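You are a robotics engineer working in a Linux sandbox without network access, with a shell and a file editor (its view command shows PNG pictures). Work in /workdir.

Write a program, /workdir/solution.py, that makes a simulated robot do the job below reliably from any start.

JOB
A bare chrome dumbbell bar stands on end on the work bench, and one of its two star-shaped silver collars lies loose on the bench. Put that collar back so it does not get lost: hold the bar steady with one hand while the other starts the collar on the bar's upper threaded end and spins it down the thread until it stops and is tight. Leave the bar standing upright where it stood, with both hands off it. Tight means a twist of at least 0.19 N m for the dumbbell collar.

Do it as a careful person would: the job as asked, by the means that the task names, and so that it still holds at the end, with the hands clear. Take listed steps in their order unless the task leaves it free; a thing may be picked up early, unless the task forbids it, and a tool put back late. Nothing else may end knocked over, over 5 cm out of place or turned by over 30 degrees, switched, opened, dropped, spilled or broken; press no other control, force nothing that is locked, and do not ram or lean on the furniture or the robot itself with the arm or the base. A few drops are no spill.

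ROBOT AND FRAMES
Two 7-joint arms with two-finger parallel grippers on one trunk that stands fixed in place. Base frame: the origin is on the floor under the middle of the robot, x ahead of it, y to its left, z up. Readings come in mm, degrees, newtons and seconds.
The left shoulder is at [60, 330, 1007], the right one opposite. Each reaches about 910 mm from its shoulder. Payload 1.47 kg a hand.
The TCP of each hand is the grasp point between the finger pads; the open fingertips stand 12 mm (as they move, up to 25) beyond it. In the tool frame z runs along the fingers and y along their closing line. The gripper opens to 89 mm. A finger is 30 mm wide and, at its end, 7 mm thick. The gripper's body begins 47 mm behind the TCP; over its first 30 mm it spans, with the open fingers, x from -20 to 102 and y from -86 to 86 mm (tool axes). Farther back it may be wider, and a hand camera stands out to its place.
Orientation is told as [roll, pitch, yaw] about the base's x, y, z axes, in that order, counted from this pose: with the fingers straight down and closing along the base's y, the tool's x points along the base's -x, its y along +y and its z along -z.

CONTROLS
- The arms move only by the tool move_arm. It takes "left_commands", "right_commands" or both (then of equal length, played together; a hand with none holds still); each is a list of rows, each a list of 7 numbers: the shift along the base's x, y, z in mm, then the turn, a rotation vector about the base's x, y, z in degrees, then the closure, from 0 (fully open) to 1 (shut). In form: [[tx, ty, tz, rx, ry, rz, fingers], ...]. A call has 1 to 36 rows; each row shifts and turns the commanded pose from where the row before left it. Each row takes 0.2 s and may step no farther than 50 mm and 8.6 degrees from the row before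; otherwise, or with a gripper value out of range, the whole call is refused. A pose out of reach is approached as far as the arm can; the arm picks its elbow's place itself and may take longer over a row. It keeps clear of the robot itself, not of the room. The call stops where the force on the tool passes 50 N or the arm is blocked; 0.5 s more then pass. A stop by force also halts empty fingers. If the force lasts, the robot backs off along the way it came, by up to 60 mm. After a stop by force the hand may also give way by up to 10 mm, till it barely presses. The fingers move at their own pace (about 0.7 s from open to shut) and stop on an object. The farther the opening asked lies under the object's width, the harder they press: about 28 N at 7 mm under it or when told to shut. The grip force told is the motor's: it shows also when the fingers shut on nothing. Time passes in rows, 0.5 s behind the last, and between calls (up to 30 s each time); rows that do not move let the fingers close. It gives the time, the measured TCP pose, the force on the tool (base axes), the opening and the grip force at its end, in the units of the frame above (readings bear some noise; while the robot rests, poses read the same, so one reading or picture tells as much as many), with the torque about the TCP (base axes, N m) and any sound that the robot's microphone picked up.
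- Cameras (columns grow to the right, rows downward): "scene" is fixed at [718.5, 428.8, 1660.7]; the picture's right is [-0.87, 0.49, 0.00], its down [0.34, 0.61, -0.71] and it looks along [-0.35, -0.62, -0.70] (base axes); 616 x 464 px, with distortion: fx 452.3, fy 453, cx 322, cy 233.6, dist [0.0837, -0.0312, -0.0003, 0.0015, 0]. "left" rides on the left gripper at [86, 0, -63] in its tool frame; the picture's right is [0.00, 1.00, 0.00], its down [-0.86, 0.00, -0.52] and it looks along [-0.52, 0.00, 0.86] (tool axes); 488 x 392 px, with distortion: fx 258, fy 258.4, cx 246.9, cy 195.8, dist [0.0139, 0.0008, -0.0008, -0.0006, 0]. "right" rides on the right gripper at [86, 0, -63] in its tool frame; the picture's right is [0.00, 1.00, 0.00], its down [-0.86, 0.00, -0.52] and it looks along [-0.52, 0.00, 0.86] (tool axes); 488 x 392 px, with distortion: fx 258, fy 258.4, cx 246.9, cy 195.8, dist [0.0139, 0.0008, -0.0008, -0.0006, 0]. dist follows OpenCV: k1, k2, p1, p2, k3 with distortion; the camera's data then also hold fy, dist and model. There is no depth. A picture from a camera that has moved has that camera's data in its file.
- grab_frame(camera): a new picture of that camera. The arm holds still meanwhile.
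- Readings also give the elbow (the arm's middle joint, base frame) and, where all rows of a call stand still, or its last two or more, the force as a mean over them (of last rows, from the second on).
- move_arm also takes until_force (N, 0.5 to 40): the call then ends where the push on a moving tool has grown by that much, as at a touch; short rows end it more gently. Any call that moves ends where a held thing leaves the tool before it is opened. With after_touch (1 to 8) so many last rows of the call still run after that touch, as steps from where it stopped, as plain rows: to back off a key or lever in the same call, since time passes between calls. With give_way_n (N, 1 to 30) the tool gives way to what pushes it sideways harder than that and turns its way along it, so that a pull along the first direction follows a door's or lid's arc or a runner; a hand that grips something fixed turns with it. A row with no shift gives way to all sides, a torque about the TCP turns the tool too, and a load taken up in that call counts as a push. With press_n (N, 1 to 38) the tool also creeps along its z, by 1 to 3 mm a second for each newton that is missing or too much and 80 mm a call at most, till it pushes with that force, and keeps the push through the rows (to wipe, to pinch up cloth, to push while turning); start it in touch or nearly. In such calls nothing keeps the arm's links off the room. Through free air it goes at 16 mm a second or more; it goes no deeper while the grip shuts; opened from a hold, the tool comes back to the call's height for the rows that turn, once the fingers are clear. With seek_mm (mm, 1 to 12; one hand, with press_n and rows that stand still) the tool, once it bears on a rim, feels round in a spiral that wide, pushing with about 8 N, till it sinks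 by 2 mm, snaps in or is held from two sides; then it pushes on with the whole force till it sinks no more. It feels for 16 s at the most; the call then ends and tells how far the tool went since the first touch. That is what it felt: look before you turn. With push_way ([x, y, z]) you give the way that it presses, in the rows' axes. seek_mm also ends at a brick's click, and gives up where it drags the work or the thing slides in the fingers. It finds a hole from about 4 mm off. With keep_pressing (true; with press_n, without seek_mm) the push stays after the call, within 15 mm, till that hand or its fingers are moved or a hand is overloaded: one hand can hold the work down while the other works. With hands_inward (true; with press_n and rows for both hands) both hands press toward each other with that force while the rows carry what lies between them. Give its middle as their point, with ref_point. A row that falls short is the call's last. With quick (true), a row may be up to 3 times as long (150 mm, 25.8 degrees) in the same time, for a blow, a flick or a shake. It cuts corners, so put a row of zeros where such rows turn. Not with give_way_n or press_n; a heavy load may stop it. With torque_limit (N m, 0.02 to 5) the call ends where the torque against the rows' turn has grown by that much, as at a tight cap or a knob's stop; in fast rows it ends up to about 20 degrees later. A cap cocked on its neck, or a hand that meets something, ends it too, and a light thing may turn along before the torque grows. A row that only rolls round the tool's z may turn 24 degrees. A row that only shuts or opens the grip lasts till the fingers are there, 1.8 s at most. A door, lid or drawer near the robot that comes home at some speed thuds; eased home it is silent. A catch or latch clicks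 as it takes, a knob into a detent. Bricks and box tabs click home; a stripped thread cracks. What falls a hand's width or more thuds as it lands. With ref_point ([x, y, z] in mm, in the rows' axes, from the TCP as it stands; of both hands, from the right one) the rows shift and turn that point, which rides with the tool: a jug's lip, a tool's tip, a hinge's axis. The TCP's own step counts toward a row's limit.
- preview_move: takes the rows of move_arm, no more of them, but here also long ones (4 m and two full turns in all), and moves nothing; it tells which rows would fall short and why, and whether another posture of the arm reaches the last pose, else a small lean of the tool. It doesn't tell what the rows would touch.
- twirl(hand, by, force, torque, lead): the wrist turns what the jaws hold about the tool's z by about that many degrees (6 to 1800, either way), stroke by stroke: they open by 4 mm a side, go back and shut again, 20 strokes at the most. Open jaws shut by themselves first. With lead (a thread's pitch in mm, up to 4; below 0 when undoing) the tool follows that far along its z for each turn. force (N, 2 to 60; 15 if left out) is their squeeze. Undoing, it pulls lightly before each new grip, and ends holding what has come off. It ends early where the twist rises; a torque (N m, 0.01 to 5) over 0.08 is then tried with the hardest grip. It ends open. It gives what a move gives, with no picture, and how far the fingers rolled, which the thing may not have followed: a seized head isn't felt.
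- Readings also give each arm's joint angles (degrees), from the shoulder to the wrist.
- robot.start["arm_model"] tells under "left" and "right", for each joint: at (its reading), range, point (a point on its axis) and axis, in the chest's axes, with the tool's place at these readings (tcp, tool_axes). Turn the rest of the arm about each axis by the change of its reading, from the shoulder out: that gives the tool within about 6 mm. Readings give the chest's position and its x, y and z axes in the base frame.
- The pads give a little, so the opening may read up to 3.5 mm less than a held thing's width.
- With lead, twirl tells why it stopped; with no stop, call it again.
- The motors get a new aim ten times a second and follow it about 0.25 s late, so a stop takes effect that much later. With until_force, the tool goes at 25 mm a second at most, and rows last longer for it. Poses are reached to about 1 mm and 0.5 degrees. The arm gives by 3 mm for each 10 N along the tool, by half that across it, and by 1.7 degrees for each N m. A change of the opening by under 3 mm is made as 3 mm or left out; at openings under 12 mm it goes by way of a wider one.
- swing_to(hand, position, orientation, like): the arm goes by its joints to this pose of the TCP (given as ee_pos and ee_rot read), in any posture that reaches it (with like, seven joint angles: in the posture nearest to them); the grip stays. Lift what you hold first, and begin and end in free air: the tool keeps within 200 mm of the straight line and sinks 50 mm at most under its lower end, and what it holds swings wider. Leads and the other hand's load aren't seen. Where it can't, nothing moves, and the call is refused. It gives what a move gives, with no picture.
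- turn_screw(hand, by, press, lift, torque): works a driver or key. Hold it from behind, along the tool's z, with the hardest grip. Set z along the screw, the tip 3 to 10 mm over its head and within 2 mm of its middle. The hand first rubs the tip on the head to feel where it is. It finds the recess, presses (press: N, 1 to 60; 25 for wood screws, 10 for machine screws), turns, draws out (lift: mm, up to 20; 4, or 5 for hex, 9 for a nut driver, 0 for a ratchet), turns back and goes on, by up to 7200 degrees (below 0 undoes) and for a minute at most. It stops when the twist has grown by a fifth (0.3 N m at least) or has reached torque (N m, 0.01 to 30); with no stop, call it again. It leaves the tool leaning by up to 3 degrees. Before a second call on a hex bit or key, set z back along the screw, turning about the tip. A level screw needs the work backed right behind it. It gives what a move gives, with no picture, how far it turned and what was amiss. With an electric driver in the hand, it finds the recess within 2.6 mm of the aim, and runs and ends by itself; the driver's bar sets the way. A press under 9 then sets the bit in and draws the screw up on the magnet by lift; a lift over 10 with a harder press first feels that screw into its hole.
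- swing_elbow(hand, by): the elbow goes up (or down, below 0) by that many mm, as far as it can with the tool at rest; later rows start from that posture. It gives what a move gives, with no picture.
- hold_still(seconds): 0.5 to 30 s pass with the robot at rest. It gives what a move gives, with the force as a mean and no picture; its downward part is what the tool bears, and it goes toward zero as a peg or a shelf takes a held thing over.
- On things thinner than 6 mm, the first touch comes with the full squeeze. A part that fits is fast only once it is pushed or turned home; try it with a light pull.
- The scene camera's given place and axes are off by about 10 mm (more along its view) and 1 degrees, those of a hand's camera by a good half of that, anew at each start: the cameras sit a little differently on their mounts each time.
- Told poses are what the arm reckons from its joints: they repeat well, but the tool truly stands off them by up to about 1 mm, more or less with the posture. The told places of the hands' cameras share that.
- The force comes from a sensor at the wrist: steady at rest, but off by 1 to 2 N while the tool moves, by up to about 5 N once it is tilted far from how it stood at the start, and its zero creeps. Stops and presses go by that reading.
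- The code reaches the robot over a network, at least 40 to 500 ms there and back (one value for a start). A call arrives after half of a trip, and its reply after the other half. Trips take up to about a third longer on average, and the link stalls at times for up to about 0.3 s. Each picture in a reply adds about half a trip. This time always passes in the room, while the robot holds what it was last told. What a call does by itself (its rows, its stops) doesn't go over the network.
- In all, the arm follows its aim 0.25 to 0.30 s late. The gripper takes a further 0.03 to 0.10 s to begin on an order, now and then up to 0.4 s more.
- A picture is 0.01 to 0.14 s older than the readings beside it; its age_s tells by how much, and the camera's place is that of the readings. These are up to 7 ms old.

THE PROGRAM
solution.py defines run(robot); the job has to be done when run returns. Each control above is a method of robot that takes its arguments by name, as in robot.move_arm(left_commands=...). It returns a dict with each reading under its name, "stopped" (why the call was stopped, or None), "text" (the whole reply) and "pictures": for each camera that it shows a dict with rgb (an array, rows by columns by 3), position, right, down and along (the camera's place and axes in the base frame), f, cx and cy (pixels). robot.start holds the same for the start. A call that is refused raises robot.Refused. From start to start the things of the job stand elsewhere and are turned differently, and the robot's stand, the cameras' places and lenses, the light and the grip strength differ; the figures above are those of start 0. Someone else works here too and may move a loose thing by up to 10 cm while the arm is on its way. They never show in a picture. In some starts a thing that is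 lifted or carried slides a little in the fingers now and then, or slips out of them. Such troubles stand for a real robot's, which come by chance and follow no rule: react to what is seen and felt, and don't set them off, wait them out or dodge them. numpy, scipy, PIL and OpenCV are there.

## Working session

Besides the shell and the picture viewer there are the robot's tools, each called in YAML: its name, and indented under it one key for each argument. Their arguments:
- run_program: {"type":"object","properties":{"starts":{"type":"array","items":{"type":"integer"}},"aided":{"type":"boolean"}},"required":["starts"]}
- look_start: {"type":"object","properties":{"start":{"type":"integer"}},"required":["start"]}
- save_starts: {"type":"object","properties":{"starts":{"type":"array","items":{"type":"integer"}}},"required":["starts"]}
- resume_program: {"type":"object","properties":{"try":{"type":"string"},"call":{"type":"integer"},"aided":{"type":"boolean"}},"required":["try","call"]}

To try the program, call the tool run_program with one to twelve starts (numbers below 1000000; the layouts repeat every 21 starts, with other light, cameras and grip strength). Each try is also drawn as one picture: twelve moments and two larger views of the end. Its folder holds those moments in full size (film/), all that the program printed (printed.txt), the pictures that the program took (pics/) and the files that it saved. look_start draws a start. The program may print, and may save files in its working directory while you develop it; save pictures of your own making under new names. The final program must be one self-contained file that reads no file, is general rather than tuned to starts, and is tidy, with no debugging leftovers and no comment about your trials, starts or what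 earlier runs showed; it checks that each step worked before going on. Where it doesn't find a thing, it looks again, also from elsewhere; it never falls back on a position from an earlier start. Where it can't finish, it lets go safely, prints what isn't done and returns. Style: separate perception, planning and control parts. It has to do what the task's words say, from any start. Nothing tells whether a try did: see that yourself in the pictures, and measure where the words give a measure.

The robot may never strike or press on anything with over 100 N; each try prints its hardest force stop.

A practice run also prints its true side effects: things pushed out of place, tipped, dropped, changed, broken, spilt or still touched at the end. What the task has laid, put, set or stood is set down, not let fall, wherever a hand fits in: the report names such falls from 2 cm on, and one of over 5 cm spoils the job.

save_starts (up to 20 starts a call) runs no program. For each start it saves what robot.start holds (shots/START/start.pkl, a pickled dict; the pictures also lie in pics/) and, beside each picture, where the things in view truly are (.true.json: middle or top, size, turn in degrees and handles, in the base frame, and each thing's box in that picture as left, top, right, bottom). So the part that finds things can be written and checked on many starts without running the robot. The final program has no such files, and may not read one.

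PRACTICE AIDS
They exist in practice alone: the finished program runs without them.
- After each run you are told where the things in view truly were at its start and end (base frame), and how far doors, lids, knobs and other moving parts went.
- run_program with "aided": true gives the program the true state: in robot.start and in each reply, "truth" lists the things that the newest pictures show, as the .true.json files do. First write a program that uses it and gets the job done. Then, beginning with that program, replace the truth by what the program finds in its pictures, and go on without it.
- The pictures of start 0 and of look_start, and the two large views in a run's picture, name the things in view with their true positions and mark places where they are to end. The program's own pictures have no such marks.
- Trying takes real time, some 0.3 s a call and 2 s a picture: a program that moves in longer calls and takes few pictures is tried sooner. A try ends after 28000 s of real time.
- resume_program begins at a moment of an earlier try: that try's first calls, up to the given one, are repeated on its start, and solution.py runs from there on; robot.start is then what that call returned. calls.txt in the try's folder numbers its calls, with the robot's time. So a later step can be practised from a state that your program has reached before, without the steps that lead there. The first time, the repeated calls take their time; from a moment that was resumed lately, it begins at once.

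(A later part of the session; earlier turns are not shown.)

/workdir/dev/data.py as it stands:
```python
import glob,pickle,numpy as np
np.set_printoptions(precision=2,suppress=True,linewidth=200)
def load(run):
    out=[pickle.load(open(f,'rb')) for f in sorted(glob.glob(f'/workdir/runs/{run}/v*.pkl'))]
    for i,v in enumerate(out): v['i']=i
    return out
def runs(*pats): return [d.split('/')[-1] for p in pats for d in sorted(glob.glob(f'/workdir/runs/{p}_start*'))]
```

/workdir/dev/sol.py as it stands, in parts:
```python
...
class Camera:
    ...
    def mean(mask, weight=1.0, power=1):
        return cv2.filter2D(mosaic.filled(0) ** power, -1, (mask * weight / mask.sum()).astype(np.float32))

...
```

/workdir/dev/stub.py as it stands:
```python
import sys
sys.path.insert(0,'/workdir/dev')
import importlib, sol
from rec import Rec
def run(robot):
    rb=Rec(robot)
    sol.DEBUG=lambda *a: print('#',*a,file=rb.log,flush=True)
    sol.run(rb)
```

run_program:
  starts: [212,213,214,215,216,217,218,219,220,221,222,223]

```text
start 212: the program ran to its end; ended at 557 s after 291 calls; force stops 0; side effects: none; picture: runs/044_start212/film.png
truly, at the start (base frame, mm): lower dumbbell middle [716.0, -126.0, 940.0], turned 161.0 degrees
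truly, at the end (base frame, mm): lower dumbbell middle [714.0, -128.0, 940.0], turned 161.0 degrees; dumbbell collar middle [714.0, -128.0, 1050.0], turned -38.0 degrees; dumbbell collar middle [714.0, -128.0, 830.0], turned 161.0 degrees; duster middle [944.0, -335.0, 761.0], its own corners [[833.0, -455.0, 761.0], [1049.0, -449.0, 763.0], [1046.0, -231.0, 764.0], [831.0, -235.0, 762.0]], 100% lying open
truly, parts that move: backup disc case lid turns from 0 (shut) to 170 (open) degrees: -0 at the start, -0 to -0 on the way, -0 at the end; mix disc case lid turns from 0 (shut) to 170 (open) degrees: -0 at the start, -0 to -0 on the way, -0 at the end; kitchen scale tare button slides from 0 (shut) to 2 (open) mm: -0 at the start, -0 to -0 on the way, -0 at the end
The collar went 78 mm down the thread and holds against 0.38 N m.
The bar stands 3 mm from where it stood.

start 213: the program ran to its end; ended at 674 s after 326 calls; force stops 0; side effects: none; picture: runs/044_start213/film.png
truly, at the start (base frame, mm): lower dumbbell middle [555.0, -6.0, 940.0], turned 88.0 degrees
truly, at the end (base frame, mm): lower dumbbell middle [554.0, -7.0, 940.0], turned 68.0 degrees; dumbbell collar middle [554.0, -7.0, 1050.0], turned -34.0 degrees; dumbbell collar middle [554.0, -7.0, 830.0], turned 68.0 degrees
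truly, parts that move: backup disc case lid turns from 0 (shut) to 170 (open) degrees: -0 at the start, -0 to -0 on the way, -0 at the end; mix disc case lid turns from 0 (shut) to 170 (open) degrees: -0 at the start, -0 to -0 on the way, -0 at the end; kitchen scale tare button slides from 0 (shut) to 2 (open) mm: -0 at the start, -0 to -0 on the way, -0 at the end
The collar went 78 mm down the thread and holds against 0.23 N m.
The bar stands 3 mm from where it stood.

start 214: the program ran to its end; ended at 607 s after 294 calls; force stops 0; side effects: none; picture: runs/044_start214/film.png
truly, at the start (base frame, mm): lower dumbbell middle [714.0, -224.0, 940.0], turned 57.0 degrees
truly, at the end (base frame, mm): lower dumbbell middle [711.0, -227.0, 940.0], turned 55.0 degrees; dumbbell collar middle [711.0, -227.0, 1050.0], turned -45.0 degrees; dumbbell collar middle [711.0, -227.0, 830.0], turned 55.0 degrees; duster middle [894.0, -285.0, 761.0], its own corners [[783.0, -405.0, 761.0], [999.0, -399.0, 763.0], [996.0, -181.0, 764.0], [781.0, -185.0, 762.0]], 100% lying open
truly, parts that move: desk fan vanes turns from 0 (shut) to 180 (open) degrees: -0 at the start, -0 to -0 on the way, -0 at the end; desk fan speed dial turns from 0 (shut) to 120 (open) degrees: 0 at the start, 0 to 0 on the way, 0 at the end; backup disc case lid turns from 0 (shut) to 170 (open) degrees: -0 at the start, -0 to -0 on the way, -0 at the end; mix disc case lid turns from 0 (shut) to 170 (open) degrees: -0 at the start, -0 to -0 on the way, -0 at the end; kitchen scale tare button slides from 0 (shut) to 2 (open) mm: -0 at the start, -0 to -0 on the way, -0 at the end
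The collar went 78 mm down the thread and holds against 0.29 N m.
The bar stands 4 mm from where it stood.

start 215: the program ran to its end; ended at 595 s after 315 calls; force stops 0; side effects: none; picture: runs/044_start215/film.png
truly, at the start (base frame, mm): lower dumbbell middle [610.0, -227.0, 940.0], turned -135.0 degrees
truly, at the end (base frame, mm): lower dumbbell middle [608.0, -227.0, 940.0], turned -130.0 degrees; dumbbell collar middle [608.0, -227.0, 1050.0], turned -16.0 degrees; dumbbell collar middle [608.0, -227.0, 830.0], turned -130.0 degrees
truly, parts that move: backup disc case lid turns from 0 (shut) to 170 (open) degrees: -0 at the start, -0 to -0 on the way, -0 at the end; mix disc case lid turns from 0 (shut) to 170 (open) degrees: -0 at the start, -0 to -0 on the way, -0 at the end; kitchen scale tare button slides from 0 (shut) to 2 (open) mm: -0 at the start, -0 to -0 on the way, -0 at the end
The collar slipped from the fingers.
The collar went 78 mm down the thread and holds against 0.44 N m.
The bar stands 3 mm from where it stood.

start 216: the program ran to its end; ended at 591 s after 295 calls; force stops 0; side effects: none; picture: runs/044_start216/film.png
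truly, at the start (base frame, mm): lower dumbbell middle [551.0, -168.0, 940.0], turned -119.0 degrees
truly, at the end (base frame, mm): lower dumbbell middle [553.0, -167.0, 940.0], turned -116.0 degrees; dumbbell collar middle [553.0, -167.0, 1050.0], turned -18.0 degrees; dumbbell collar middle [553.0, -167.0, 830.0], turned -116.0 degrees; duster middle [894.0, -285.0, 761.0], its own corners [[783.0, -405.0, 761.0], [999.0, -399.0, 763.0], [996.0, -181.0, 764.0], [781.0, -185.0, 762.0]], 100% lying open
truly, parts that move: backup disc case lid turns from 0 (shut) to 170 (open) degrees: -0 at the start, -0 to -0 on the way, -0 at the end; mix disc case lid turns from 0 (shut) to 170 (open) degrees: -0 at the start, -0 to -0 on the way, -0 at the end; kitchen scale tare button slides from 0 (shut) to 2 (open) mm: -0 at the start, -0 to -0 on the way, -0 at the end
The collar went 78 mm down the thread and holds against 0.30 N m.
The bar stands 3 mm from where it stood.

start 217: the program ran to its end; ended at 731 s after 337 calls; force stops 0; side effects: none; picture: runs/044_start217/film.png
truly, at the start (base frame, mm): lower dumbbell middle [885.0, -76.0, 940.0], turned -142.0 degrees
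truly, at the end (base frame, mm): lower dumbbell middle [886.0, -76.0, 940.0], turned -146.0 degrees; dumbbell collar middle [886.0, -76.0, 1050.0], turned -73.0 degrees; dumbbell collar middle [886.0, -76.0, 830.0], turned -146.0 degrees; duster middle [844.0, -235.0, 761.0], its own corners [[733.0, -355.0, 761.0], [949.0, -349.0, 763.0], [946.0, -131.0, 764.0], [731.0, -135.0, 762.0]], 100% lying open; rubber stamp middle [950.0, 50.0, 799.0], turned -90.0 degrees; desk fan vanes middle [1093.0, -120.0, 1025.0], turned to -0.0 degrees (shut 0.0, open 180.0); desk fan speed dial middle [1065.0, -120.0, 807.0], turned to 0.0 degrees (shut 0.0, open 120.0); rechargeable cell middle [900.0, -433.0, 767.0], turned 12.0 degrees; rechargeable cell middle [829.0, -461.0, 767.0], turned -55.0 degrees; desk fan middle [1135.0, -120.0, 959.0], turned -90.0 degrees; backup disc case lid middle [780.0, 210.0, 770.0], turned to -0.0 degrees (shut 0.0, open 170.0); backup disc middle [778.0, 210.0, 765.0], turned -90.0 degrees; backup disc case middle [786.0, 210.0, 764.0], turned -90.0 degrees; coiled white lead connector middle [895.0, -515.0, 764.0], turned 180.0 degrees; ink pad middle [965.0, 180.0, 768.0], turned -90.0 degrees
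truly, parts that move: desk fan vanes turns from 0 (shut) to 180 (open) degrees: -0 at the start, -0 to -0 on the way, -0 at the end; desk fan speed dial turns from 0 (shut) to 120 (open) degrees: 0 at the start, 0 to 0 on the way, 0 at the end; backup disc case lid turns from 0 (shut) to 170 (open) degrees: -0 at the start, -0 to -0 on the way, -0 at the end; spray bottle trigger turns from 0 (shut) to 20 (open) degrees: -0 at the start, -0 to -0 on the way, -0 at the end; mix disc case lid turns from 0 (shut) to 170 (open) degrees: -0 at the start, -0 to -0 on the way, -0 at the end; kitchen scale tare button slides from 0 (shut) to 2 (open) mm: -0 at the start, -0 to -0 on the way, -0 at the end
The collar slipped from the fingers.
The collar slipped from the fingers.
The collar went 78 mm down the thread and holds against 0.29 N m.
The bar stands 1 mm from where it stood.

start 218: the program ran to its end; ended at 570 s after 298 calls; force stops 0; side effects: none; picture: runs/044_start218/film.png
truly, at the start (base frame, mm): lower dumbbell middle [794.0, -25.0, 940.0], turned 153.0 degrees
truly, at the end (base frame, mm): lower dumbbell middle [791.0, -28.0, 940.0], turned 156.0 degrees; dumbbell collar middle [791.0, -28.0, 1050.0], turned -41.0 degrees; dumbbell collar middle [791.0, -28.0, 830.0], turned 156.0 degrees; duster middle [894.0, -285.0, 761.0], its own corners [[783.0, -405.0, 761.0], [999.0, -399.0, 763.0], [996.0, -181.0, 764.0], [781.0, -185.0, 762.0]], 100% lying open; rubber stamp middle [1000.0, 0.0, 799.0], turned -90.0 degrees; backup disc case lid middle [830.0, 160.0, 770.0], turned to -0.0 degrees (shut 0.0, open 170.0); backup disc case middle [836.0, 160.0, 764.0], turned -90.0 degrees; desk fan vanes middle [1143.0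, -170.0, 1025.0], turned to -0.0 degrees (shut 0.0, open 180.0); desk fan speed dial middle [1115.0, -170.0, 807.0], turned to 0.0 degrees (shut 0.0, open 120.0)
truly, parts that move: backup disc case lid turns from 0 (shut) to 170 (open) degrees: -0 at the start, -0 to -0 on the way, -0 at the end; desk fan vanes turns from 0 (shut) to 180 (open) degrees: -0 at the start, -0 to -0 on the way, -0 at the end; desk fan speed dial turns from 0 (shut) to 120 (open) degrees: 0 at the start, 0 to 0 on the way, 0 at the end; mix disc case lid turns from 0 (shut) to 170 (open) degrees: -0 at the start, -0 to -0 on the way, -0 at the end; kitchen scale tare button slides from 0 (shut) to 2 (open) mm: -0 at the start, -0 to -0 on the way, -0 at the end
The collar went 78 mm down the thread and holds against 0.38 N m.
The bar stands 5 mm from where it stood.

start 219: the program ran to its end; ended at 688 s after 368 calls; force stops 0; side effects: none; picture: runs/044_start219/film.png
truly, at the start (base frame, mm): lower dumbbell middle [912.0, -58.0, 940.0], turned -11.0 degrees
truly, at the end (base frame, mm): lower dumbbell middle [909.0, -59.0, 940.0], turned -12.0 degrees; dumbbell collar middle [909.0, -59.0, 1050.0], turned -61.0 degrees; dumbbell collar middle [909.0, -59.0, 830.0], turned -12.0 degrees; duster middle [944.0, -285.0, 761.0], its own corners [[833.0, -405.0, 761.0], [1049.0, -399.0, 763.0], [1046.0, -181.0, 764.0], [831.0, -185.0, 762.0]], 100% lying open; rubber stamp middle [1050.0, 0.0, 799.0], turned -90.0 degrees; backup disc case lid middle [880.0, 160.0, 770.0], turned to -0.0 degrees (shut 0.0, open 170.0); backup disc case middle [886.0, 160.0, 764.0], turned -90.0 degrees; desk fan vanes middle [1193.0, -170.0, 1025.0], turned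 to -0.0 degrees (shut 0.0, open 180.0); desk fan speed dial middle [1165.0, -170.0, 807.0], turned to 0.0 degrees (shut 0.0, open 120.0); ink pad middle [1065.0, 130.0, 768.0], turned -90.0 degrees; rechargeable cell middle [929.0, -511.0, 767.0], turned -55.0 degrees
truly, parts that move: backup disc case lid turns from 0 (shut) to 170 (open) degrees: -0 at the start, -0 to -0 on the way, -0 at the end; desk fan vanes turns from 0 (shut) to 180 (open) degrees: -0 at the start, -0 to -0 on the way, -0 at the end; desk fan speed dial turns from 0 (shut) to 120 (open) degrees: 0 at the start, 0 to 0 on the way, 0 at the end; spray bottle trigger turns from 0 (shut) to 20 (open) degrees: -0 at the start, -0 to -0 on the way, -0 at the end; kitchen scale tare button slides from 0 (shut) to 2 (open) mm: -0 at the start, -0 to -0 on the way, -0 at the end; mix disc case lid turns from 0 (shut) to 170 (open) degrees: -0 at the start, -0 to -0 on the way, -0 at the end
The collar slipped from the fingers.
The collar slipped from the fingers.
The collar went 78 mm down the thread and holds against 0.36 N m.
The bar stands 5 mm from where it stood.

start 220: the program ran to its end; ended at 639 s after 301 calls; force stops 0; side effects: none; picture: runs/044_start220/film.png
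truly, at the start (base frame, mm): lower dumbbell middle [691.0, -298.0, 940.0], turned -146.0 degrees
truly, at the end (base frame, mm): lower dumbbell middle [690.0, -299.0, 940.0], turned -147.0 degrees; dumbbell collar middle [690.0, -299.0, 1050.0], turned -44.0 degrees; dumbbell collar middle [690.0, -299.0, 830.0], turned -147.0 degrees; rechargeable cell middle [929.0, -511.0, 767.0], turned -55.0 degrees; mug middle [900.0, -640.0, 807.0], turned -90.0 degrees; duster middle [944.0, -285.0, 761.0], its own corners [[833.0, -405.0, 761.0], [1049.0, -399.0, 763.0], [1046.0, -181.0, 764.0], [831.0, -185.0, 762.0]], 100% lying open
truly, parts that move: backup disc case lid turns from 0 (shut) to 170 (open) degrees: -0 at the start, -0 to -0 on the way, -0 at the end; mix disc case lid turns from 0 (shut) to 170 (open) degrees: -0 at the start, -0 to -0 on the way, -0 at the end; kitchen scale tare button slides from 0 (shut) to 2 (open) mm: -0 at the start, -0 to -0 on the way, -0 at the end
The collar went 78 mm down the thread and holds against 0.31 N m.
The bar stands 2 mm from where it stood.

start 221: the program ran to its end; ended at 706 s after 308 calls; force stops 0; side effects: none; picture: runs/044_start221/film.png
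truly, at the start (base frame, mm): lower dumbbell middle [824.0, -136.0, 940.0], turned 98.0 degrees
truly, at the end (base frame, mm): lower dumbbell middle [825.0, -135.0, 940.0], turned 89.0 degrees; dumbbell collar middle [825.0, -135.0, 1050.0], turned -64.0 degrees; dumbbell collar middle [825.0, -135.0, 830.0], turned 89.0 degrees; duster middle [844.0, -285.0, 761.0], its own corners [[733.0, -405.0, 761.0], [949.0, -399.0, 763.0], [946.0, -181.0, 764.0], [731.0, -185.0, 762.0]], 100% lying open; rechargeable cell middle [829.0, -511.0, 767.0], turned -55.0 degrees; rechargeable cell middle [900.0, -483.0, 767.0], turned 12.0 degrees; rubber stamp middle [950.0, 0.0, 799.0], turned -90.0 degrees; desk fan vanes middle [1093.0, -170.0, 1025.0], turned to -0.0 degrees (shut 0.0, open 180.0); desk fan speed dial middle [1065.0, -170.0, 807.0], turned to 0.0 degrees (shut 0.0, open 120.0); coiled white lead connector middle [895.0, -565.0, 764.0], turned 180.0 degrees; mug middle [800.0, -640.0, 807.0], turned -90.0 degrees; desk fan middle [1135.0, -170.0, 959.0], turned -90.0 degrees
truly, parts that move: desk fan vanes turns from 0 (shut) to 180 (open) degrees: -0 at the start, -0 to -0 on the way, -0 at the end; desk fan speed dial turns from 0 (shut) to 120 (open) degrees: 0 at the start, 0 to 0 on the way, 0 at the end; backup disc case lid turns from 0 (shut) to 170 (open) degrees: -0 at the start, -0 to -0 on the way, -0 at the end; spray bottle trigger turns from 0 (shut) to 20 (open) degrees: -0 at the start, -0 to -0 on the way, -0 at the end; mix disc case lid turns from 0 (shut) to 170 (open) degrees: -0 at the start, -0 to -0 on the way, -0 at the end; kitchen scale tare button slides from 0 (shut) to 2 (open) mm: -0 at the start, -0 to -0 on the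 way, -0 at the end
The collar went 78 mm down the thread and holds against 0.24 N m.
The bar stands 1 mm from where it stood.

start 222: the program ran to its end; ended at 675 s after 337 calls; force stops 0; side effects: none; picture: runs/044_start222/film.png
truly, at the start (base frame, mm): lower dumbbell middle [809.0, -51.0, 940.0], turned 153.0 degrees
truly, at the end (base frame, mm): lower dumbbell middle [809.0, -48.0, 940.0], turned 153.0 degrees; dumbbell collar middle [809.0, -48.0, 1050.0], turned -56.0 degrees; dumbbell collar middle [809.0, -48.0, 830.0], turned 153.0 degrees; duster middle [944.0, -235.0, 761.0], its own corners [[833.0, -355.0, 761.0], [1049.0, -349.0, 763.0], [1046.0, -131.0, 764.0], [831.0, -135.0, 762.0]], 100% lying open; rechargeable cell middle [929.0, -461.0, 767.0], turned -55.0 degrees; rubber stamp middle [1050.0, 50.0, 799.0], turned -90.0 degrees; rechargeable cell middle [1000.0, -433.0, 767.0], turned 12.0 degrees
truly, parts that move: backup disc case lid turns from 0 (shut) to 170 (open) degrees: -0 at the start, -0 to -0 on the way, -0 at the end; desk fan vanes turns from 0 (shut) to 180 (open) degrees: -0 at the start, -0 to -0 on the way, -0 at the end; desk fan speed dial turns from 0 (shut) to 120 (open) degrees: 0 at the start, 0 to 0 on the way, 0 at the end; mix disc case lid turns from 0 (shut) to 170 (open) degrees: -0 at the start, -0 to -0 on the way, -0 at the end; kitchen scale tare button slides from 0 (shut) to 2 (open) mm: -0 at the start, -0 to -0 on the way, -0 at the end
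The collar slipped from the fingers.
The collar slipped from the fingers.
The collar slipped from the fingers.
The collar went 78 mm down the thread and holds against 0.34 N m.
The bar stands 4 mm from where it stood.

start 223: the program ran to its end; ended at 624 s after 285 calls; force stops 0; side effects: none; picture: runs/044_start223/film.png
truly, at the start (base frame, mm): lower dumbbell middle [628.0, -250.0, 940.0], turned -86.0 degrees
truly, at the end (base frame, mm): lower dumbbell middle [626.0, -252.0, 940.0], turned -86.0 degrees; dumbbell collar middle [626.0, -252.0, 1050.0], turned -31.0 degrees; dumbbell collar middle [626.0, -252.0, 830.0], turned -86.0 degrees; duster middle [944.0, -335.0, 761.0], its own corners [[833.0, -455.0, 761.0], [1049.0, -449.0, 763.0], [1046.0, -231.0, 764.0], [831.0, -235.0, 762.0]], 100% lying open
truly, parts that move: backup disc case lid turns from 0 (shut) to 170 (open) degrees: -0 at the start, -0 to -0 on the way, -0 at the end; mix disc case lid turns from 0 (shut) to 170 (open) degrees: -0 at the start, -0 to -0 on the way, -0 at the end; kitchen scale tare button slides from 0 (shut) to 2 (open) mm: -0 at the start, -0 to -0 on the way, -0 at the end
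The collar went 78 mm down the thread and holds against 0.31 N m.
The bar stands 5 mm from where it stood.
```

```bash
cd /workdir/dev; cat tq.py; python tq.py 030 035 2>&1 | cut -c1-260 | head -60; cat res.py
```

```text
import sys,re,numpy as np
for run in sys.argv[1:]:
    L=open(f'/workdir/runs/{run}/log.txt').read().split('\n')
    i=[k for k,l in enumerate(L) if 'torque grew' in l][-1]
    j=[k for k,l in enumerate(L) if l.startswith('# torque')][-1]
    out=[];a={'l':[],'r':[]};tr=''
    print(run,re.findall(r'T=\[.*?\]',L[i-1]))
    for l in L[i:j+1]:
        m=re.search(r'hold_.* ([lr]) p=.*T=\[(.*?)\].*g=(.*?) ',l)
        if m: a[m[1]].append(float(m[2].split(',')[2])); g=m[3]
        elif 'truth' in l: tr=re.findall(r"\], (-?[\d.]+), \d+\)",l)
        elif a['l']:
            out.append(f"{np.mean(a['l']):.3f}/{np.mean(a['r']):.3f} {'/'.join(t[:-2] for t in tr)}"); a={'l':[],'r':[]}
    print('  g',g,' | '.join(out))
Traceback (most recent call last):
  File "/workdir/dev/tq.py", line 3, in <module>
    L=open(f'/workdir/runs/{run}/log.txt').read().split('\n')
      ~~~~^^^^^^^^^^^^^^^^^^^^^^^^^^^^^^^^
FileNotFoundError: [Errno 2] No such file or directory: '/workdir/runs/030/log.txt'
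"""rebuild a Job from a saved run, for resume_program"""
import pickle, numpy as np, sol
from data import load
def make_job(rb, run, upto, home, holding=True):
    st=pickle.load(open(f'/workdir/runs/{run}/start.pkl','rb'))
    rb.start=dict(rb.start); rb.start['arm_model']=st['arm_model']; rb.start.setdefault('chest position',st['chest position'])
    job=sol.Job(rb); D=load(run)[:upto]
    C={'left':job.fitter.arm.camera,'right':job.holder.arm.camera}
    V=[sol.View(d['pic'],C[d['cam']]) for d in D]
    for v in V[:10]: v.camera.learn(v)
    bar=sol.find_bar(V[:6],sol.BENCH_AREA); job.collar=sol.find_star(V[:6],sol.BENCH_AREA,bar)
    job.bench=sol.Bench(V[:6],bar,job.collar); job.home=np.array(home,float); job.holder.at_bar=True; job.holder.arm.closure=1.0
    return job
```

```bash
cd /workdir; cp dev/stub.py solution.py
```

```text
(no output)
```

run_program:
  starts: [213,221]
  aided: true

```text
start 213: the program ran to its end; ended at 661 s after 315 calls; force stops 0; side effects: none; picture: runs/045_start213/film.png
truly, at the start (base frame, mm): lower dumbbell middle [555.0, -6.0, 940.0], turned 88.0 degrees
truly, at the end (base frame, mm): lower dumbbell middle [555.0, -3.0, 940.0], turned 88.0 degrees; dumbbell collar middle [555.0, -3.0, 1050.0], turned -16.0 degrees; dumbbell collar middle [555.0, -3.0, 830.0], turned 88.0 degrees
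truly, parts that move: backup disc case lid turns from 0 (shut) to 170 (open) degrees: -0 at the start, -0 to -0 on the way, -0 at the end; mix disc case lid turns from 0 (shut) to 170 (open) degrees: -0 at the start, -0 to -0 on the way, -0 at the end; kitchen scale tare button slides from 0 (shut) to 2 (open) mm: -0 at the start, -0 to -0 on the way, -0 at the end
The collar went 78 mm down the thread and holds against 0.25 N m.
The bar stands 3 mm from where it stood.

start 221: the program ran to its end; ended at 713 s after 320 calls; force stops 0; side effects: none; picture: runs/045_start221/film.png
truly, at the start (base frame, mm): lower dumbbell middle [824.0, -136.0, 940.0], turned 98.0 degrees
truly, at the end (base frame, mm): lower dumbbell middle [823.0, -135.0, 940.0], turned 89.0 degrees; dumbbell collar middle [823.0, -135.0, 1050.0], turned -62.0 degrees; dumbbell collar middle [823.0, -135.0, 830.0], turned 89.0 degrees; duster middle [844.0, -285.0, 761.0], its own corners [[733.0, -405.0, 761.0], [949.0, -399.0, 763.0], [946.0, -181.0, 764.0], [731.0, -185.0, 762.0]], 100% lying open; rechargeable cell middle [829.0, -511.0, 767.0], turned -55.0 degrees; rechargeable cell middle [900.0, -483.0, 767.0], turned 12.0 degrees; rubber stamp middle [950.0, 0.0, 799.0], turned -90.0 degrees; desk fan vanes middle [1093.0, -170.0, 1025.0], turned to -0.0 degrees (shut 0.0, open 180.0); desk fan speed dial middle [1065.0, -170.0, 807.0], turned to 0.0 degrees (shut 0.0, open 120.0); coiled white lead connector middle [895.0, -565.0, 764.0], turned 180.0 degrees; desk fan middle [1135.0, -170.0, 959.0], turned -90.0 degrees; mug middle [800.0, -640.0, 807.0], turned -90.0 degrees
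truly, parts that move: desk fan vanes turns from 0 (shut) to 180 (open) degrees: -0 at the start, -0 to -0 on the way, -0 at the end; desk fan speed dial turns from 0 (shut) to 120 (open) degrees: 0 at the start, 0 to 0 on the way, 0 at the end; backup disc case lid turns from 0 (shut) to 170 (open) degrees: -0 at the start, -0 to -0 on the way, -0 at the end; spray bottle trigger turns from 0 (shut) to 20 (open) degrees: -0 at the start, -0 to -0 on the way, -0 at the end; mix disc case lid turns from 0 (shut) to 170 (open) degrees: -0 at the start, -0 to -0 on the way, -0 at the end; kitchen scale tare button slides from 0 (shut) to 2 (open) mm: -0 at the start, -0 to -0 on the way, -0 at the end
The collar went 78 mm down the thread and holds against 0.24 N m.
The bar stands 1 mm from where it stood.
```

```bash
cd /workdir; cp dev/sol_v3.py solution.py; cd dev; python tq.py $(ls ../runs | grep -E '^(030|035|045|036)_') 2>&1 | cut -c1-260
```

```text
030_start10 ['T=[-0.01, 0.01, -0.19]']
  g 27.8 -0.010/0.480 -116/-1 | 0.163/0.330 -116/-4 | 0.250/0.170 -116/-8 | 0.255/0.203 -116/-12 | 0.222/0.270 -117/-16 | 0.378/0.142 -120/-20
030_start11 ['T=[-0.02, 0.05, -0.24]']
  g 27.6 0.000/-0.035 136/-70 | 0.190/-0.193 135/-73 | 0.153/-0.142 135/-74 | 0.220/-0.233 134/-78 | 0.098/0.007 134/-82 | 0.203/-0.165 134/-85 | 0.440/-0.407 131/-88
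030_start13 ['T=[0.1, -0.01, -0.21]']
  g 25.3 0.020/0.120 -67/132 | 0.195/-0.085 -68/128 | 0.240/-0.133 -68/124 | 0.243/-0.095 -69/120 | 0.230/-0.122 -69/116 | 0.247/-0.100 -72/112 | 0.113/0.052 -76/108 | 0.143/-0.015 -80/104 | 0.173/-0.055 -84/100 | 0.373/-0.247 -87/97
030_start14 ['T=[-0.03, 0.1, -0.21]']
  g 27.5 0.007/-0.150 -27/2 | 0.152/-0.275 -28/-2 | 0.202/-0.360 -28/-6 | 0.295/-0.470 -28/-10 | 0.320/-0.430 -28/-14
030_start15 ['T=[-0.05, 0.06, -0.2]']
  g 27.0 -0.010/-0.085 78/-11 | 0.138/-0.173 78/-15 | 0.225/-0.242 77/-19 | 0.128/-0.110 76/-22 | 0.230/-0.297 76/-26 | 0.190/-0.235 76/-30
030_start16 ['T=[0.05, -0.04, -0.26]']
  g 28.2 0.003/-0.045 147/-2 | 0.247/-0.285 147/-5 | 0.258/-0.290 147/-9 | 0.310/-0.352 147/-13
030_start17 ['T=[-0.12, 0.05, -0.22]']
  g 27.9 0.013/0.233 -22/4 | 0.188/0.103 -22/0 | 0.255/-0.005 -22/-4 | 0.255/0.005 -23/-7 | 0.173/0.143 -23/-12 | 0.467/-0.180 -26/-15
030_start18 ['T=[-0.04, 0.01, -0.22]']
  g 23.9 0.003/0.007 33/-14 | 0.177/-0.155 32/-18 | 0.217/-0.227 32/-21 | 0.253/-0.253 32/-25 | 0.270/-0.258 32/-29 | 0.350/-0.305 29/-32
030_start20 ['T=[-0.12, 0.05, -0.18]']
  g 28.1 0.023/0.198 116/-4 | 0.268/-0.010 116/-8 | 0.318/-0.118 116/-11 | 0.267/-0.025 115/-14 | 0.400/-0.135 113/-17
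030_start7 ['T=[0.0, -0.07, -0.27]']
  g 27.4 -0.003/0.095 -89/-3 | 0.283/-0.273 -89/-7 | 0.225/-0.168 -90/-11 | 0.190/-0.130 -90/-15 | 0.265/-0.225 -92/-18 | 0.135/-0.055 -97/-22
035_start110 ['T=[-0.04, 0.0, -0.17]']
  g 27.6 0.037/-0.008 -120/3 | 0.210/-0.175 -121/0 | 0.263/-0.265 -121/-4 | 0.265/-0.237 -121/-7 | 0.342/-0.395 -121/-11
035_start21 ['T=[0.05, -0.14, -0.23]']
  g 23.4 0.000/0.170 -176/-62 | 0.190/-0.025 -177/-65 | 0.212/-0.050 -177/-69 | 0.230/-0.088 -177/-73 | 0.212/-0.057 -177/-77 | 0.367/-0.120 -179/-80
035_start22 ['T=[0.03, 0.03, -0.15]']
  g 27.8 0.010/0.033 43/-2 | 0.158/-0.110 43/-5 | 0.220/-0.188 42/-9 | 0.193/-0.125 42/-13 | 0.110/-0.055 38/-17 | 0.210/-0.190 34/-21 | 0.225/-0.188 33/-25 | 0.365/-0.318 32/-29
035_start23 ['T=[-0.1, -0.07, -0.24]']
  g 27.9 -0.010/0.163 -179/-14 | 0.183/-0.035 -179/-17 | 0.182/-0.008 -179/-20 | 0.220/-0.058 -180/-24 | 0.213/-0.068 -180/-27 | 0.235/-0.043 180/-31
035_start24 ['T=[-0.05, 0.04, -0.26]']
  g 27.6 -0.028/0.155 88/164 | 0.185/-0.175 88/160 | 0.250/-0.230 88/156 | 0.178/-0.092 88/152 | 0.285/-0.187 87/148
035_start25 ['T=[0.09, -0.02, -0.14]']
  g 26.0 0.005/-0.075 84/-1 | 0.145/-0.230 84/-4 | 0.230/-0.287 84/-8 | 0.295/-0.330 84/-12 | 0.277/-0.333 83/-16 | 0.333/-0.402 81/-20
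035_start27 ['T=[0.03, -0.07, -0.19]']
  g 27.6 0.010/0.010 -116/-55 | 0.215/-0.200 -117/-58 | 0.242/-0.253 -117/-63 | 0.235/-0.177 -117/-66 | 0.273/-0.288 -117/-70 | 0.370/-0.335 -118/-73
035_start28 ['T=[-0.02, -0.1, -0.18]']
  g 26.5 0.000/0.208 -88/1 | 0.110/0.135 -89/-3 | 0.128/0.080 -89/-6 | 0.230/-0.055 -90/-11 | 0.190/-0.010 -90/-14 | 0.290/-0.062 -93/-18
036_start25 ['T=[0.02, 0.01, -0.21]']
  g 25.4 -0.005/-0.090 83/-81 | 0.230/-0.325 83/-85 | 0.223/-0.315 82/-89 | 0.288/-0.380 82/-93 | 0.290/-0.360 82/-97 | 0.285/-0.338 78/-101
036_start28 ['T=[0.15, -0.1, -0.16]']
  g 26.6 0.000/0.183 -94/-8 | 0.137/0.055 -94/-12 | 0.208/-0.050 -94/-16 | 0.255/-0.065 -95/-20 | 0.228/-0.028 -96/-24 | 0.213/0.002 -97/-28
036_start30 ['T=[0.01, -0.03, -0.19]']
  g 28.3 0.013/0.013 28/-95 | 0.215/-0.208 28/-98 | 0.247/-0.263 28/-102 | 0.320/-0.358 28/-106
036_start31 ['T=[0.01, 0.06, 0.03]']
  g 27.5 0.020/-0.097 -116/-1 | 0.200/-0.270 -116/-4 | 0.270/-0.380 -117/-8 | 0.263/-0.353 -117/-12 | 0.242/-0.340 -117/-16 | 0.420/-0.532 -119/-19
045_start213 ['T=[0.11, 0.14, -0.2]']
  g 23.7 0.000/-0.040 86/-1 | 0.230/-0.328 86/-5 | 0.222/-0.293 86/-9 | 0.193/-0.223 86/-12 | 0.250/-0.318 85/-16 | 0.193/-0.232 83/-20
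045_start221 ['T=[-0.05, -0.01, -0.19]']
  g 24.6 -0.040/-0.028 129/-4 | 0.062/-0.095 129/-8 | 0.155/-0.228 128/-12 | 0.205/-0.268 128/-16 | 0.130/-0.163 128/-20 | 0.177/-0.195 127/-24
```

```bash
cd /workdir/runs; n=$(grep -n 'torque grew' 045_start221/log.txt | tail -1 | cut -d: -f1); sed -n "$((n-2)),$((n+85))p" 045_start221/log.txt | sed -e 's/q=\[.*//' -e "s/{'seconds': 0.5}//" | cut -c1-170
```

```text
     truth [('bar', [555.0, 45.0, 940.0], 129.0, 0), ('collar', [555.0, 45.0, 1050.0], 0.0, 0)]
236 move_ 7 {'torque_limit': 0.17} t=560.5 l p=[555.0, 44.3, 1074.9] F=[-1.5, 0.3, 0.1] T=[-0.05, -0.01, -0.19] gap=59.7 g=24.5 
    STOPPED stopped in row 3 (left hand): the torque grew by the amount asked; the commanded pose is n
     truth [('bar', [555.0, 45.0, 940.0], 129.0, 0), ('collar', [555.0, 45.0, 1050.0], -4.0, 0)]
# stroke 77.9 50 False 314.9000000000001
237 move_ 1  t=561.8 l p=[555.1, 44.3, 1074.9] F=[-0.51, 0.47, 0.16] T=[-0.08, -0.04, -0.04] gap=72.0 g=0.0 
     truth [('bar', [554.0, 45.0, 940.0], 129.0, 0), ('collar', [555.0, 45.0, 1050.0], -4.0, 0)]
238 hold_ 0  t=563.3 l p=[555.0, 44.3, 1074.9] F=[-0.41, 0.46, 0.12] T=[-0.06, -0.04, -0.04] gap=72.0 g=0.0 
238 hold_ 0  t=563.3 r p=[554.2, 44.7, 914.5] F=[-0.96, 0.36, -0.45] T=[0.06, -0.06, -0.02] gap=23.2 g=24.8 
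     truth [('bar', [555.0, 45.0, 940.0], 129.0, 0), ('collar', [555.0, 45.0, 1050.0], -4.0, 0)]
239 hold_ 0  t=564.7 l p=[555.0, 44.3, 1074.9] F=[-0.38, 0.44, 0.11] T=[-0.08, -0.04, -0.04] gap=72.0 g=0.0 
239 hold_ 0  t=564.7 r p=[554.2, 44.7, 914.5] F=[-0.98, 0.4, -0.45] T=[0.09, -0.07, -0.02] gap=23.2 g=24.7 
240 hold_ 0  t=566.1 l p=[555.0, 44.3, 1074.9] F=[-0.33, 0.48, 0.04] T=[-0.11, -0.02, -0.04] gap=72.0 g=0.0 
240 hold_ 0  t=566.1 r p=[554.2, 44.7, 914.5] F=[-0.97, 0.41, -0.45] T=[0.09, -0.07, -0.05] gap=23.2 g=24.8 
241 hold_ 0  t=567.6 l p=[555.0, 44.3, 1074.9] F=[-0.31, 0.52, 0.01] T=[-0.13, -0.01, -0.04] gap=72.0 g=0.0 
241 hold_ 0  t=567.6 r p=[554.2, 44.7, 914.5] F=[-0.99, 0.44, -0.44] T=[0.05, -0.06, -0.02] gap=23.2 g=25.0 
242 move_ 1  t=568.8 l p=[555.0, 44.3, 1074.9] F=[-0.3, 0.53, -0.01] T=[-0.06, -0.01, -0.04] gap=72.0 g=0.1 
243 move_ 1  t=570.0 l p=[555.1, 44.6, 1075.0] F=[-0.4, 0.4, -0.1] T=[-0.06, -0.05, -0.04] gap=72.0 g=0.1 
244 move_ 1  t=571.2 l p=[555.5, 43.3, 1076.3] F=[-0.6, 0.3, -0.1] T=[-0.04, -0.09, -0.04] gap=72.0 g=0.1 
245 move_ 1  t=572.4 l p=[555.2, 45.1, 1076.2] F=[-0.3, 0.4, 0.0] T=[-0.05, -0.03, -0.04] gap=72.0 g=0.1 
246 move_ 15 {'until_force': 2} t=575.2 l p=[555.2, 45.1, 1073.8] F=[-0.5, 0.6, 0.6] T=[-0.07, -0.05, -0.02] gap=72.0 g=0.1 
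    STOPPED stopped in row 9 (left hand): the force on the tool changed by as much as was asked; the c
247 move_ 1  t=576.5 l p=[555.0, 45.3, 1074.6] F=[-0.4, 0.5, -0.1] T=[-0.06, -0.05, -0.03] gap=72.0 g=0.0 
248 move_ 1  t=578.8 l p=[554.9, 45.2, 1074.8] F=[-0.8, 0.51, -0.01] T=[-0.13, -0.02, -0.09] gap=60.0 g=24.7 
249 move_ 1  t=579.9 l p=[554.8, 45.2, 1074.7] F=[-0.9, 0.7, -0.2] T=[-0.07, -0.1, 0.14] gap=60.0 g=24.6 
     truth [('bar', [555.0, 45.0, 940.0], 129.0, 0), ('collar', [555.0, 45.0, 1050.0], -8.0, 0)]
250 hold_ 0  t=581.4 l p=[554.8, 45.2, 1074.7] F=[-0.89, 0.53, 0.05] T=[-0.03, -0.07, 0.11] gap=60.0 g=24.3 
250 hold_ 0  t=581.4 r p=[554.4, 44.7, 914.5] F=[-0.18, 0.67, -0.3] T=[0.03, -0.04, -0.17] gap=23.2 g=24.7 
251 hold_ 0  t=582.7 l p=[554.8, 45.2, 1074.7] F=[-0.92, 0.55, 0.04] T=[-0.07, -0.06, 0.04] gap=60.0 g=25.2 
251 hold_ 0  t=582.7 r p=[554.4, 44.7, 914.5] F=[-0.14, 0.68, -0.33] T=[0.22, -0.1, -0.07] gap=23.2 g=24.6 
252 hold_ 0  t=584.2 l p=[554.8, 45.2, 1074.7] F=[-0.94, 0.61, 0.12] T=[-0.08, -0.05, 0.05] gap=60.0 g=24.7 
252 hold_ 0  t=584.2 r p=[554.4, 44.7, 914.5] F=[-0.15, 0.69, -0.31] T=[0.18, -0.1, -0.08] gap=23.2 g=25.2 
253 hold_ 0  t=585.6 l p=[554.8, 45.2, 1074.7] F=[-0.92, 0.59, 0.11] T=[-0.03, -0.07, 0.05] gap=60.0 g=25.4 
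253 hold_ 0  t=585.6 r p=[554.4, 44.7, 914.5] F=[-0.09, 0.7, -0.33] T=[0.19, -0.03, -0.06] gap=23.2 g=25.7 
# torque 0.1
254 move_ 1  t=586.8 l p=[554.8, 45.3, 1074.6] F=[-1.1, 0.6, -0.1] T=[-0.05, -0.07, 0.21] gap=60.0 g=24.5 
     truth [('bar', [555.0, 45.0, 940.0], 128.0, 0), ('collar', [555.0, 45.0, 1050.0], -12.0, 0)]
255 hold_ 0  t=588.3 l p=[554.8, 45.3, 1074.6] F=[-0.79, 0.56, 0.0] T=[-0.05, -0.01, 0.22] gap=60.0 g=24.5 
255 hold_ 0  t=588.3 r p=[554.4, 44.7, 914.5] F=[-0.26, 0.81, -0.29] T=[0.07, -0.09, -0.27] gap=23.2 g=24.8 
256 hold_ 0  t=589.8 l p=[554.8, 45.3, 1074.6] F=[-0.78, 0.53, 0.01] T=[-0.06, -0.12, 0.07] gap=60.0 g=24.5 
256 hold_ 0  t=589.8 r p=[554.4, 44.7, 914.5] F=[-0.29, 0.85, -0.31] T=[0.17, -0.07, -0.11] gap=23.2 g=24.6 
257 hold_ 0  t=591.3 l p=[554.8, 45.3, 1074.6] F=[-0.84, 0.52, 0.04] T=[-0.02, 0.01, 0.17] gap=60.0 g=24.7 
257 hold_ 0  t=591.3 r p=[554.4, 44.7, 914.5] F=[-0.25, 0.85, -0.32] T=[0.08, -0.11, -0.27] gap=23.2 g=25.0 
258 hold_ 0  t=592.7 l p=[554.8, 45.3, 1074.6] F=[-0.86, 0.55, 0.06] T=[-0.05, -0.02, 0.16] gap=60.0 g=24.8 
258 hold_ 0  t=592.7 r p=[554.4, 44.7, 914.5] F=[-0.22, 0.85, -0.34] T=[0.08, -0.06, -0.26] gap=23.2 g=25.0 
# torque 0.2
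259 move_ 1  t=593.9 l p=[555.5, 45.0, 1074.6] F=[-1.8, 0.7, 0.5] T=[-0.04, 0.01, 0.24] gap=60.0 g=24.3 
     truth [('bar', [555.0, 45.0, 940.0], 128.0, 0), ('collar', [556.0, 44.0, 1050.0], -16.0, 0)]
260 hold_ 0  t=595.4 l p=[555.2, 45.1, 1074.6] F=[-1.75, 0.63, 0.09] T=[-0.03, 0.0, 0.27] gap=60.0 g=25.0 
260 hold_ 0  t=595.4 r p=[554.6, 44.7, 914.5] F=[0.87, 0.79, -0.44] T=[0.11, -0.01, -0.3] gap=23.2 g=25.3 
     truth [('bar', [555.0, 45.0, 940.0], 128.0, 0), ('collar', [556.0, 45.0, 1050.0], -16.0, 0)]
261 hold_ 0  t=596.9 l p=[555.2, 45.1, 1074.6] F=[-1.69, 0.68, 0.07] T=[-0.03, -0.02, 0.21] gap=60.0 g=25.0 
261 hold_ 0  t=596.9 r p=[554.6, 44.6, 914.5] F=[0.87, 0.68, -0.31] T=[0.09, 0.0, -0.29] gap=23.2 g=25.2 
262 hold_ 0  t=598.3 l p=[555.2, 45.1, 1074.6] F=[-1.66, 0.73, 0.1] T=[-0.06, -0.04, 0.12] gap=60.0 g=24.5 
262 hold_ 0  t=598.3 r p=[554.6, 44.6, 914.5] F=[0.89, 0.66, -0.31] T=[0.14, -0.03, -0.17] gap=23.2 g=25.0 
263 hold_ 0  t=599.8 l p=[555.1, 45.2, 1074.6] F=[-1.56, 0.67, 0.08] T=[-0.03, -0.1, 0.22] gap=60.0 g=25.0 
263 hold_ 0  t=599.8 r p=[554.5, 44.7, 914.5] F=[0.86, 0.69, -0.33] T=[0.08, -0.01, -0.31] gap=23.2 g=24.8 
# torque 0.24
264 move_ 1  t=601.1 l p=[555.1, 45.4, 1074.5] F=[-1.2, 0.2, 0.0] T=[-0.04, -0.07, 0.3] gap=60.0 g=24.7 
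     truth [('bar', [555.0, 45.0, 940.0], 128.0, 0), ('collar', [556.0, 45.0, 1050.0], -20.0, 0)]
265 hold_ 0  t=602.5 l p=[555.1, 45.3, 1074.5] F=[-1.15, 0.4, 0.02] T=[-0.08, -0.1, 0.15] gap=60.0 g=24.8 
265 hold_ 0  t=602.5 r p=[554.5, 44.8, 914.5] F=[0.54, 0.98, -0.27] T=[0.3, 0.0, -0.15] gap=23.2 g=25.6 
     truth [('bar', [555.0, 45.0, 940.0], 128.0, 0), ('collar', [555.0, 45.0, 1050.0], -20.0, 0)]
266 hold_ 0  t=604.0 l p=[555.0, 45.3, 1074.5] F=[-1.1, 0.48, 0.01] T=[-0.1, -0.15, 0.15] gap=60.0 g=24.8 
266 hold_ 0  t=604.0 r p=[554.5, 44.7, 914.5] F=[0.45, 0.94, -0.29] T=[0.15, 0.05, -0.22] gap=23.2 g=24.6 
267 hold_ 0  t=605.5 l p=[555.0, 45.3, 1074.5] F=[-1.1, 0.5, 0.03] T=[-0.07, -0.17, 0.05] gap=60.0 g=25.0 
267 hold_ 0  t=605.5 r p=[554.5, 44.8, 914.5] F=[0.5, 0.94, -0.33] T=[0.23, 0.03, -0.03] gap=23.2 g=25.0 
268 hold_ 0  t=606.9 l p=[555.1, 45.3, 1074.5] F=[-1.12, 0.48, 0.03] T=[-0.03, -0.01, 0.17] gap=60.0 g=24.6 
268 hold_ 0  t=606.9 r p=[554.5, 44.7, 914.5] F=[0.5, 0.95, -0.32] T=[0.07, -0.06, -0.25] gap=23.2 g=25.1 
# torque 0.24
269 move_ 1  t=608.1 l p=[555.0, 45.3, 1074.5] F=[-0.9, 0.6, 0.0] T=[-0.07, -0.05, 0.28] gap=60.0 g=24.7 
     truth [('bar', [555.0, 45.0, 940.0], 127.0, 0), ('collar', [555.0, 45.0, 1050.0], -23.0, 0)]
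270 hold_ 0  t=609.6 l p=[555.0, 45.4, 1074.5] F=[-0.95, 0.4, -0.02] T=[-0.06, -0.02, 0.24] gap=60.0 g=25.1 
270 hold_ 0  t=609.6 r p=[554.5, 44.8, 914.5] F=[0.35, 1.16, -0.3] T=[0.15, -0.08, -0.24] gap=23.2 g=25.4 
     truth [('bar', [555.0, 45.0, 940.0], 127.0, 0), ('collar', [555.0, 45.0, 1050.0], -24.0, 0)]
271 hold_ 0  t=611.1 l p=[555.0, 45.4, 1074.5] F=[-0.96, 0.46, -0.03] T=[-0.05, -0.1, 0.16] gap=60.0 g=24.5 
271 hold_ 0  t=611.1 r p=[554.5, 44.8, 914.5] F=[0.31, 1.11, -0.28] T=[0.29, -0.05, -0.15] gap=23.2 g=24.1 
272 hold_ 0  t=612.5 l p=[555.0, 45.4, 1074.5] F=[-0.98, 0.51, -0.01] T=[-0.03, 0.0, 0.23] gap=60.0 g=24.4 
272 hold_ 0  t=612.5 r p=[554.5, 44.8, 914.5] F=[0.38, 1.1, -0.29] T=[0.0, -0.02, -0.33] gap=23.2 g=24.9 
273 hold_ 0  t=614.0 l p=[555.0, 45.4, 1074.5] F=[-1.0, 0.55, -0.04] T=[-0.09, -0.08, 0.08] gap=60.0 g=24.6 
273 hold_ 0  t=614.0 r p=[554.5, 44.8, 914.5] F=[0.42, 1.08, -0.31] T=[0.31, -0.04, -0.06] gap=23.2 g=24.6 
# torque 0.24
274 move_ 1  t=615.4 l p=[555.0, 45.4, 1074.5] F=[-0.5, 0.48, -0.11] T=[-0.06, -0.05, -0.04] gap=73.9 g=0.1 
     truth [('bar', [554.0, 45.0, 940.0], 127.0, 0), ('collar', [555.0, 45.0, 1050.0], -23.0, 0)]
275 move_ 3  t=616.9 l p=[555.2, 44.9, 1149.0] F=[-0.5, 0.5, -0.3] T=[-0.07, -0.07, -0.02] gap=73.9 g=0.0 
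     truth [('bar', [555.0, 45.0, 940.0], 128.0, 0), ('collar', [555.0, 45.0, 1050.0], -23.0, 0)]
276 move_ 1  t=618.1 l p=[555.1, 44.8, 1149.4] F=[-0.55, 0.36, -0.16] T=[-0.07, -0.07, -0.04] gap=73.9 g=0.0 
277 move_ 2  t=619.5 l p=[545.9, 50.9, 1179.6] F=[-0.4, 0.6, -0.8] T=[-0.08, -0.05, -0.03] gap=73.9 g=0.0 
```

```bash
cd /workdir; cat > solution.py <<'EOF'
import numpy as np
def run(robot):
    def rel(r):
        t=r.get('truth',[])
        b=[x['yaw'] for x in t if x['name']=='lower dumbbell']; c=[x['yaw'] for x in t if x['name']=='dumbbell collar' and x['centre'][2]>1000]
        return b,c
    def step(a):
        r=robot.move_arm(left_commands=[[0,0,-a*6.5/360,0,0,-a,1.0]])
        ts=[r['left_ft_torque'][2]]+[robot.hold_still(seconds=0.5)['left_ft_torque'][2] for _ in range(4)]
        print(a,'T',[round(t+0.04,2) for t in ts],'mean %.2f'%(np.mean(ts)+0.04),rel(r))
    for _ in range(14): step(-2)
    for _ in range(20): step(2)
EOF
```

```text
(no output)
```

resume_program:
  try: "045_start221"
  call: 273
  aided: true

```text
start 221: the program ran to its end; ended at 854 s after 170 calls; force stops 0; side effects: dumbbell low was pushed out of place; dumbbell low is still touched; dumbbell low collar a is still touched; picture: runs/046_start221/film.png
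truly, at the start (base frame, mm): lower dumbbell middle [824.0, -136.0, 940.0], turned 98.0 degrees
truly, at the end (base frame, mm): lower dumbbell middle [555.0, 45.0, 940.0], turned 124.0 degrees; dumbbell collar middle [555.0, 45.0, 1050.0], turned -29.0 degrees; dumbbell collar middle [554.0, 45.0, 830.0], turned 124.0 degrees; backup disc case lid middle [780.0, 160.0, 770.0], turned to -0.0 degrees (shut 0.0, open 170.0); backup disc case middle [786.0, 160.0, 764.0], turned -90.0 degrees; mix disc case lid middle [782.0, 340.0, 770.0], turned to -0.0 degrees (shut 0.0, open 170.0); mix disc middle [780.0, 340.0, 765.0], turned -90.0 degrees; mix disc case middle [788.0, 340.0, 764.0], turned -90.0 degrees; rubber stamp middle [950.0, 0.0, 799.0], turned -90.0 degrees; ink pad middle [965.0, 130.0, 768.0], turned -90.0 degrees
truly, parts that move: desk fan vanes turns from 0 (shut) to 180 (open) degrees: -0 at the start, -0 to -0 on the way, -0 at the end; desk fan speed dial turns from 0 (shut) to 120 (open) degrees: 0 at the start, 0 to 0 on the way, 0 at the end; backup disc case lid turns from 0 (shut) to 170 (open) degrees: -0 at the start, -0 to -0 on the way, -0 at the end; mix disc case lid turns from 0 (shut) to 170 (open) degrees: -0 at the start, -0 to -0 on the way, -0 at the end
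-2 T [-0.19, -0.14, -0.13, 0.01, -0.1] mean -0.11 ([128.0], [-22.0])
-2 T [-0.3, -0.26, -0.21, -0.13, -0.19] mean -0.22 ([130.0], [-21.0])
-2 T [-0.35, -0.26, -0.17, -0.11, -0.24] mean -0.23 ([130.0], [-19.0])
-2 T [-0.34, -0.26, -0.23, -0.29, -0.11] mean -0.25 ([131.0], [-17.0])
-2 T [-0.34, -0.31, -0.22, -0.3, -0.21] mean -0.28 ([131.0], [-15.0])
-2 T [-0.32, -0.18, -0.14, -0.2, -0.23] mean -0.21 ([132.0], [-13.0])
-2 T [-0.3, -0.25, -0.17, -0.19, -0.26] mean -0.23 ([132.0], [-11.0])
-2 T [-0.26, -0.16, -0.24, -0.25, -0.19] mean -0.22 ([132.0], [-9.0])
-2 T [-0.25, -0.24, -0.16, -0.21, -0.18] mean -0.21 ([132.0], [-7.0])
-2 T [-0.21, -0.22, -0.22, -0.22, -0.23] mean -0.22 ([132.0], [-5.0])
-2 T [-0.21, -0.2, -0.2, -0.2, -0.19] mean -0.20 ([132.0], [-3.0])
-2 T [-0.18, -0.15, -0.13, -0.12, -0.13] mean -0.14 ([132.0], [-1.0])
-2 T [-0.14, -0.14, -0.06, -0.08, -0.11] mean -0.11 ([131.0], [1.0])
-2 T [-0.09, -0.05, -0.1, -0.07, -0.04] mean -0.07 ([131.0], [3.0])
2 T [0.1, 0.09, 0.02, 0.08, 0.07] mean 0.07 ([131.0], [2.0])
2 T [0.13, 0.1, 0.09, 0.09, 0.08] mean 0.10 ([131.0], [0.0])
2 T [0.15, 0.1, 0.09, 0.08, 0.08] mean 0.10 ([131.0], [-3.0])
2 T [0.16, 0.13, 0.12, 0.11, 0.1] mean 0.12 ([130.0], [-4.0])
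2 T [0.18, 0.15, 0.13, 0.13, 0.08] mean 0.13 ([130.0], [-6.0])
2 T [0.21, 0.18, 0.17, 0.16, 0.14] mean 0.17 ([129.0], [-8.0])
2 T [0.24, 0.19, 0.2, 0.04, 0.07] mean 0.15 ([129.0], [-10.0])
2 T [0.27, 0.24, 0.17, 0.17, 0.08] mean 0.19 ([129.0], [-12.0])
2 T [0.27, 0.26, 0.13, 0.2, 0.16] mean 0.20 ([128.0], [-14.0])
2 T [0.3, 0.15, 0.25, 0.27, 0.12] mean 0.22 ([128.0], [-16.0])
2 T [0.28, 0.17, 0.28, 0.17, 0.1] mean 0.20 ([128.0], [-18.0])
2 T [0.33, 0.32, 0.11, 0.1, 0.17] mean 0.21 ([127.0], [-20.0])
2 T [0.33, 0.33, 0.31, 0.27, 0.12] mean 0.27 ([127.0], [-21.0])
2 T [0.34, 0.33, 0.21, 0.19, 0.23] mean 0.26 ([127.0], [-23.0])
2 T [0.33, 0.17, 0.31, 0.28, 0.26] mean 0.27 ([126.0], [-25.0])
2 T [0.2, 0.15, 0.09, 0.18, 0.11] mean 0.15 ([126.0], [-26.0])
2 T [0.21, 0.09, 0.1, 0.05, 0.12] mean 0.11 ([127.0], [-26.0])
2 T [0.34, 0.23, 0.14, 0.28, 0.19] mean 0.24 ([126.0], [-26.0])
2 T [0.44, 0.44, 0.31, 0.16, 0.24] mean 0.32 ([126.0], [-27.0])
2 T [0.45, 0.4, 0.18, 0.12, 0.14] mean 0.26 ([124.0], [-28.0])
```

```bash
cd /workdir; cp dev/sol_v3.py solution.py; cmp solution.py runs/044_start212/solution.py && echo same
```

```text
same
```

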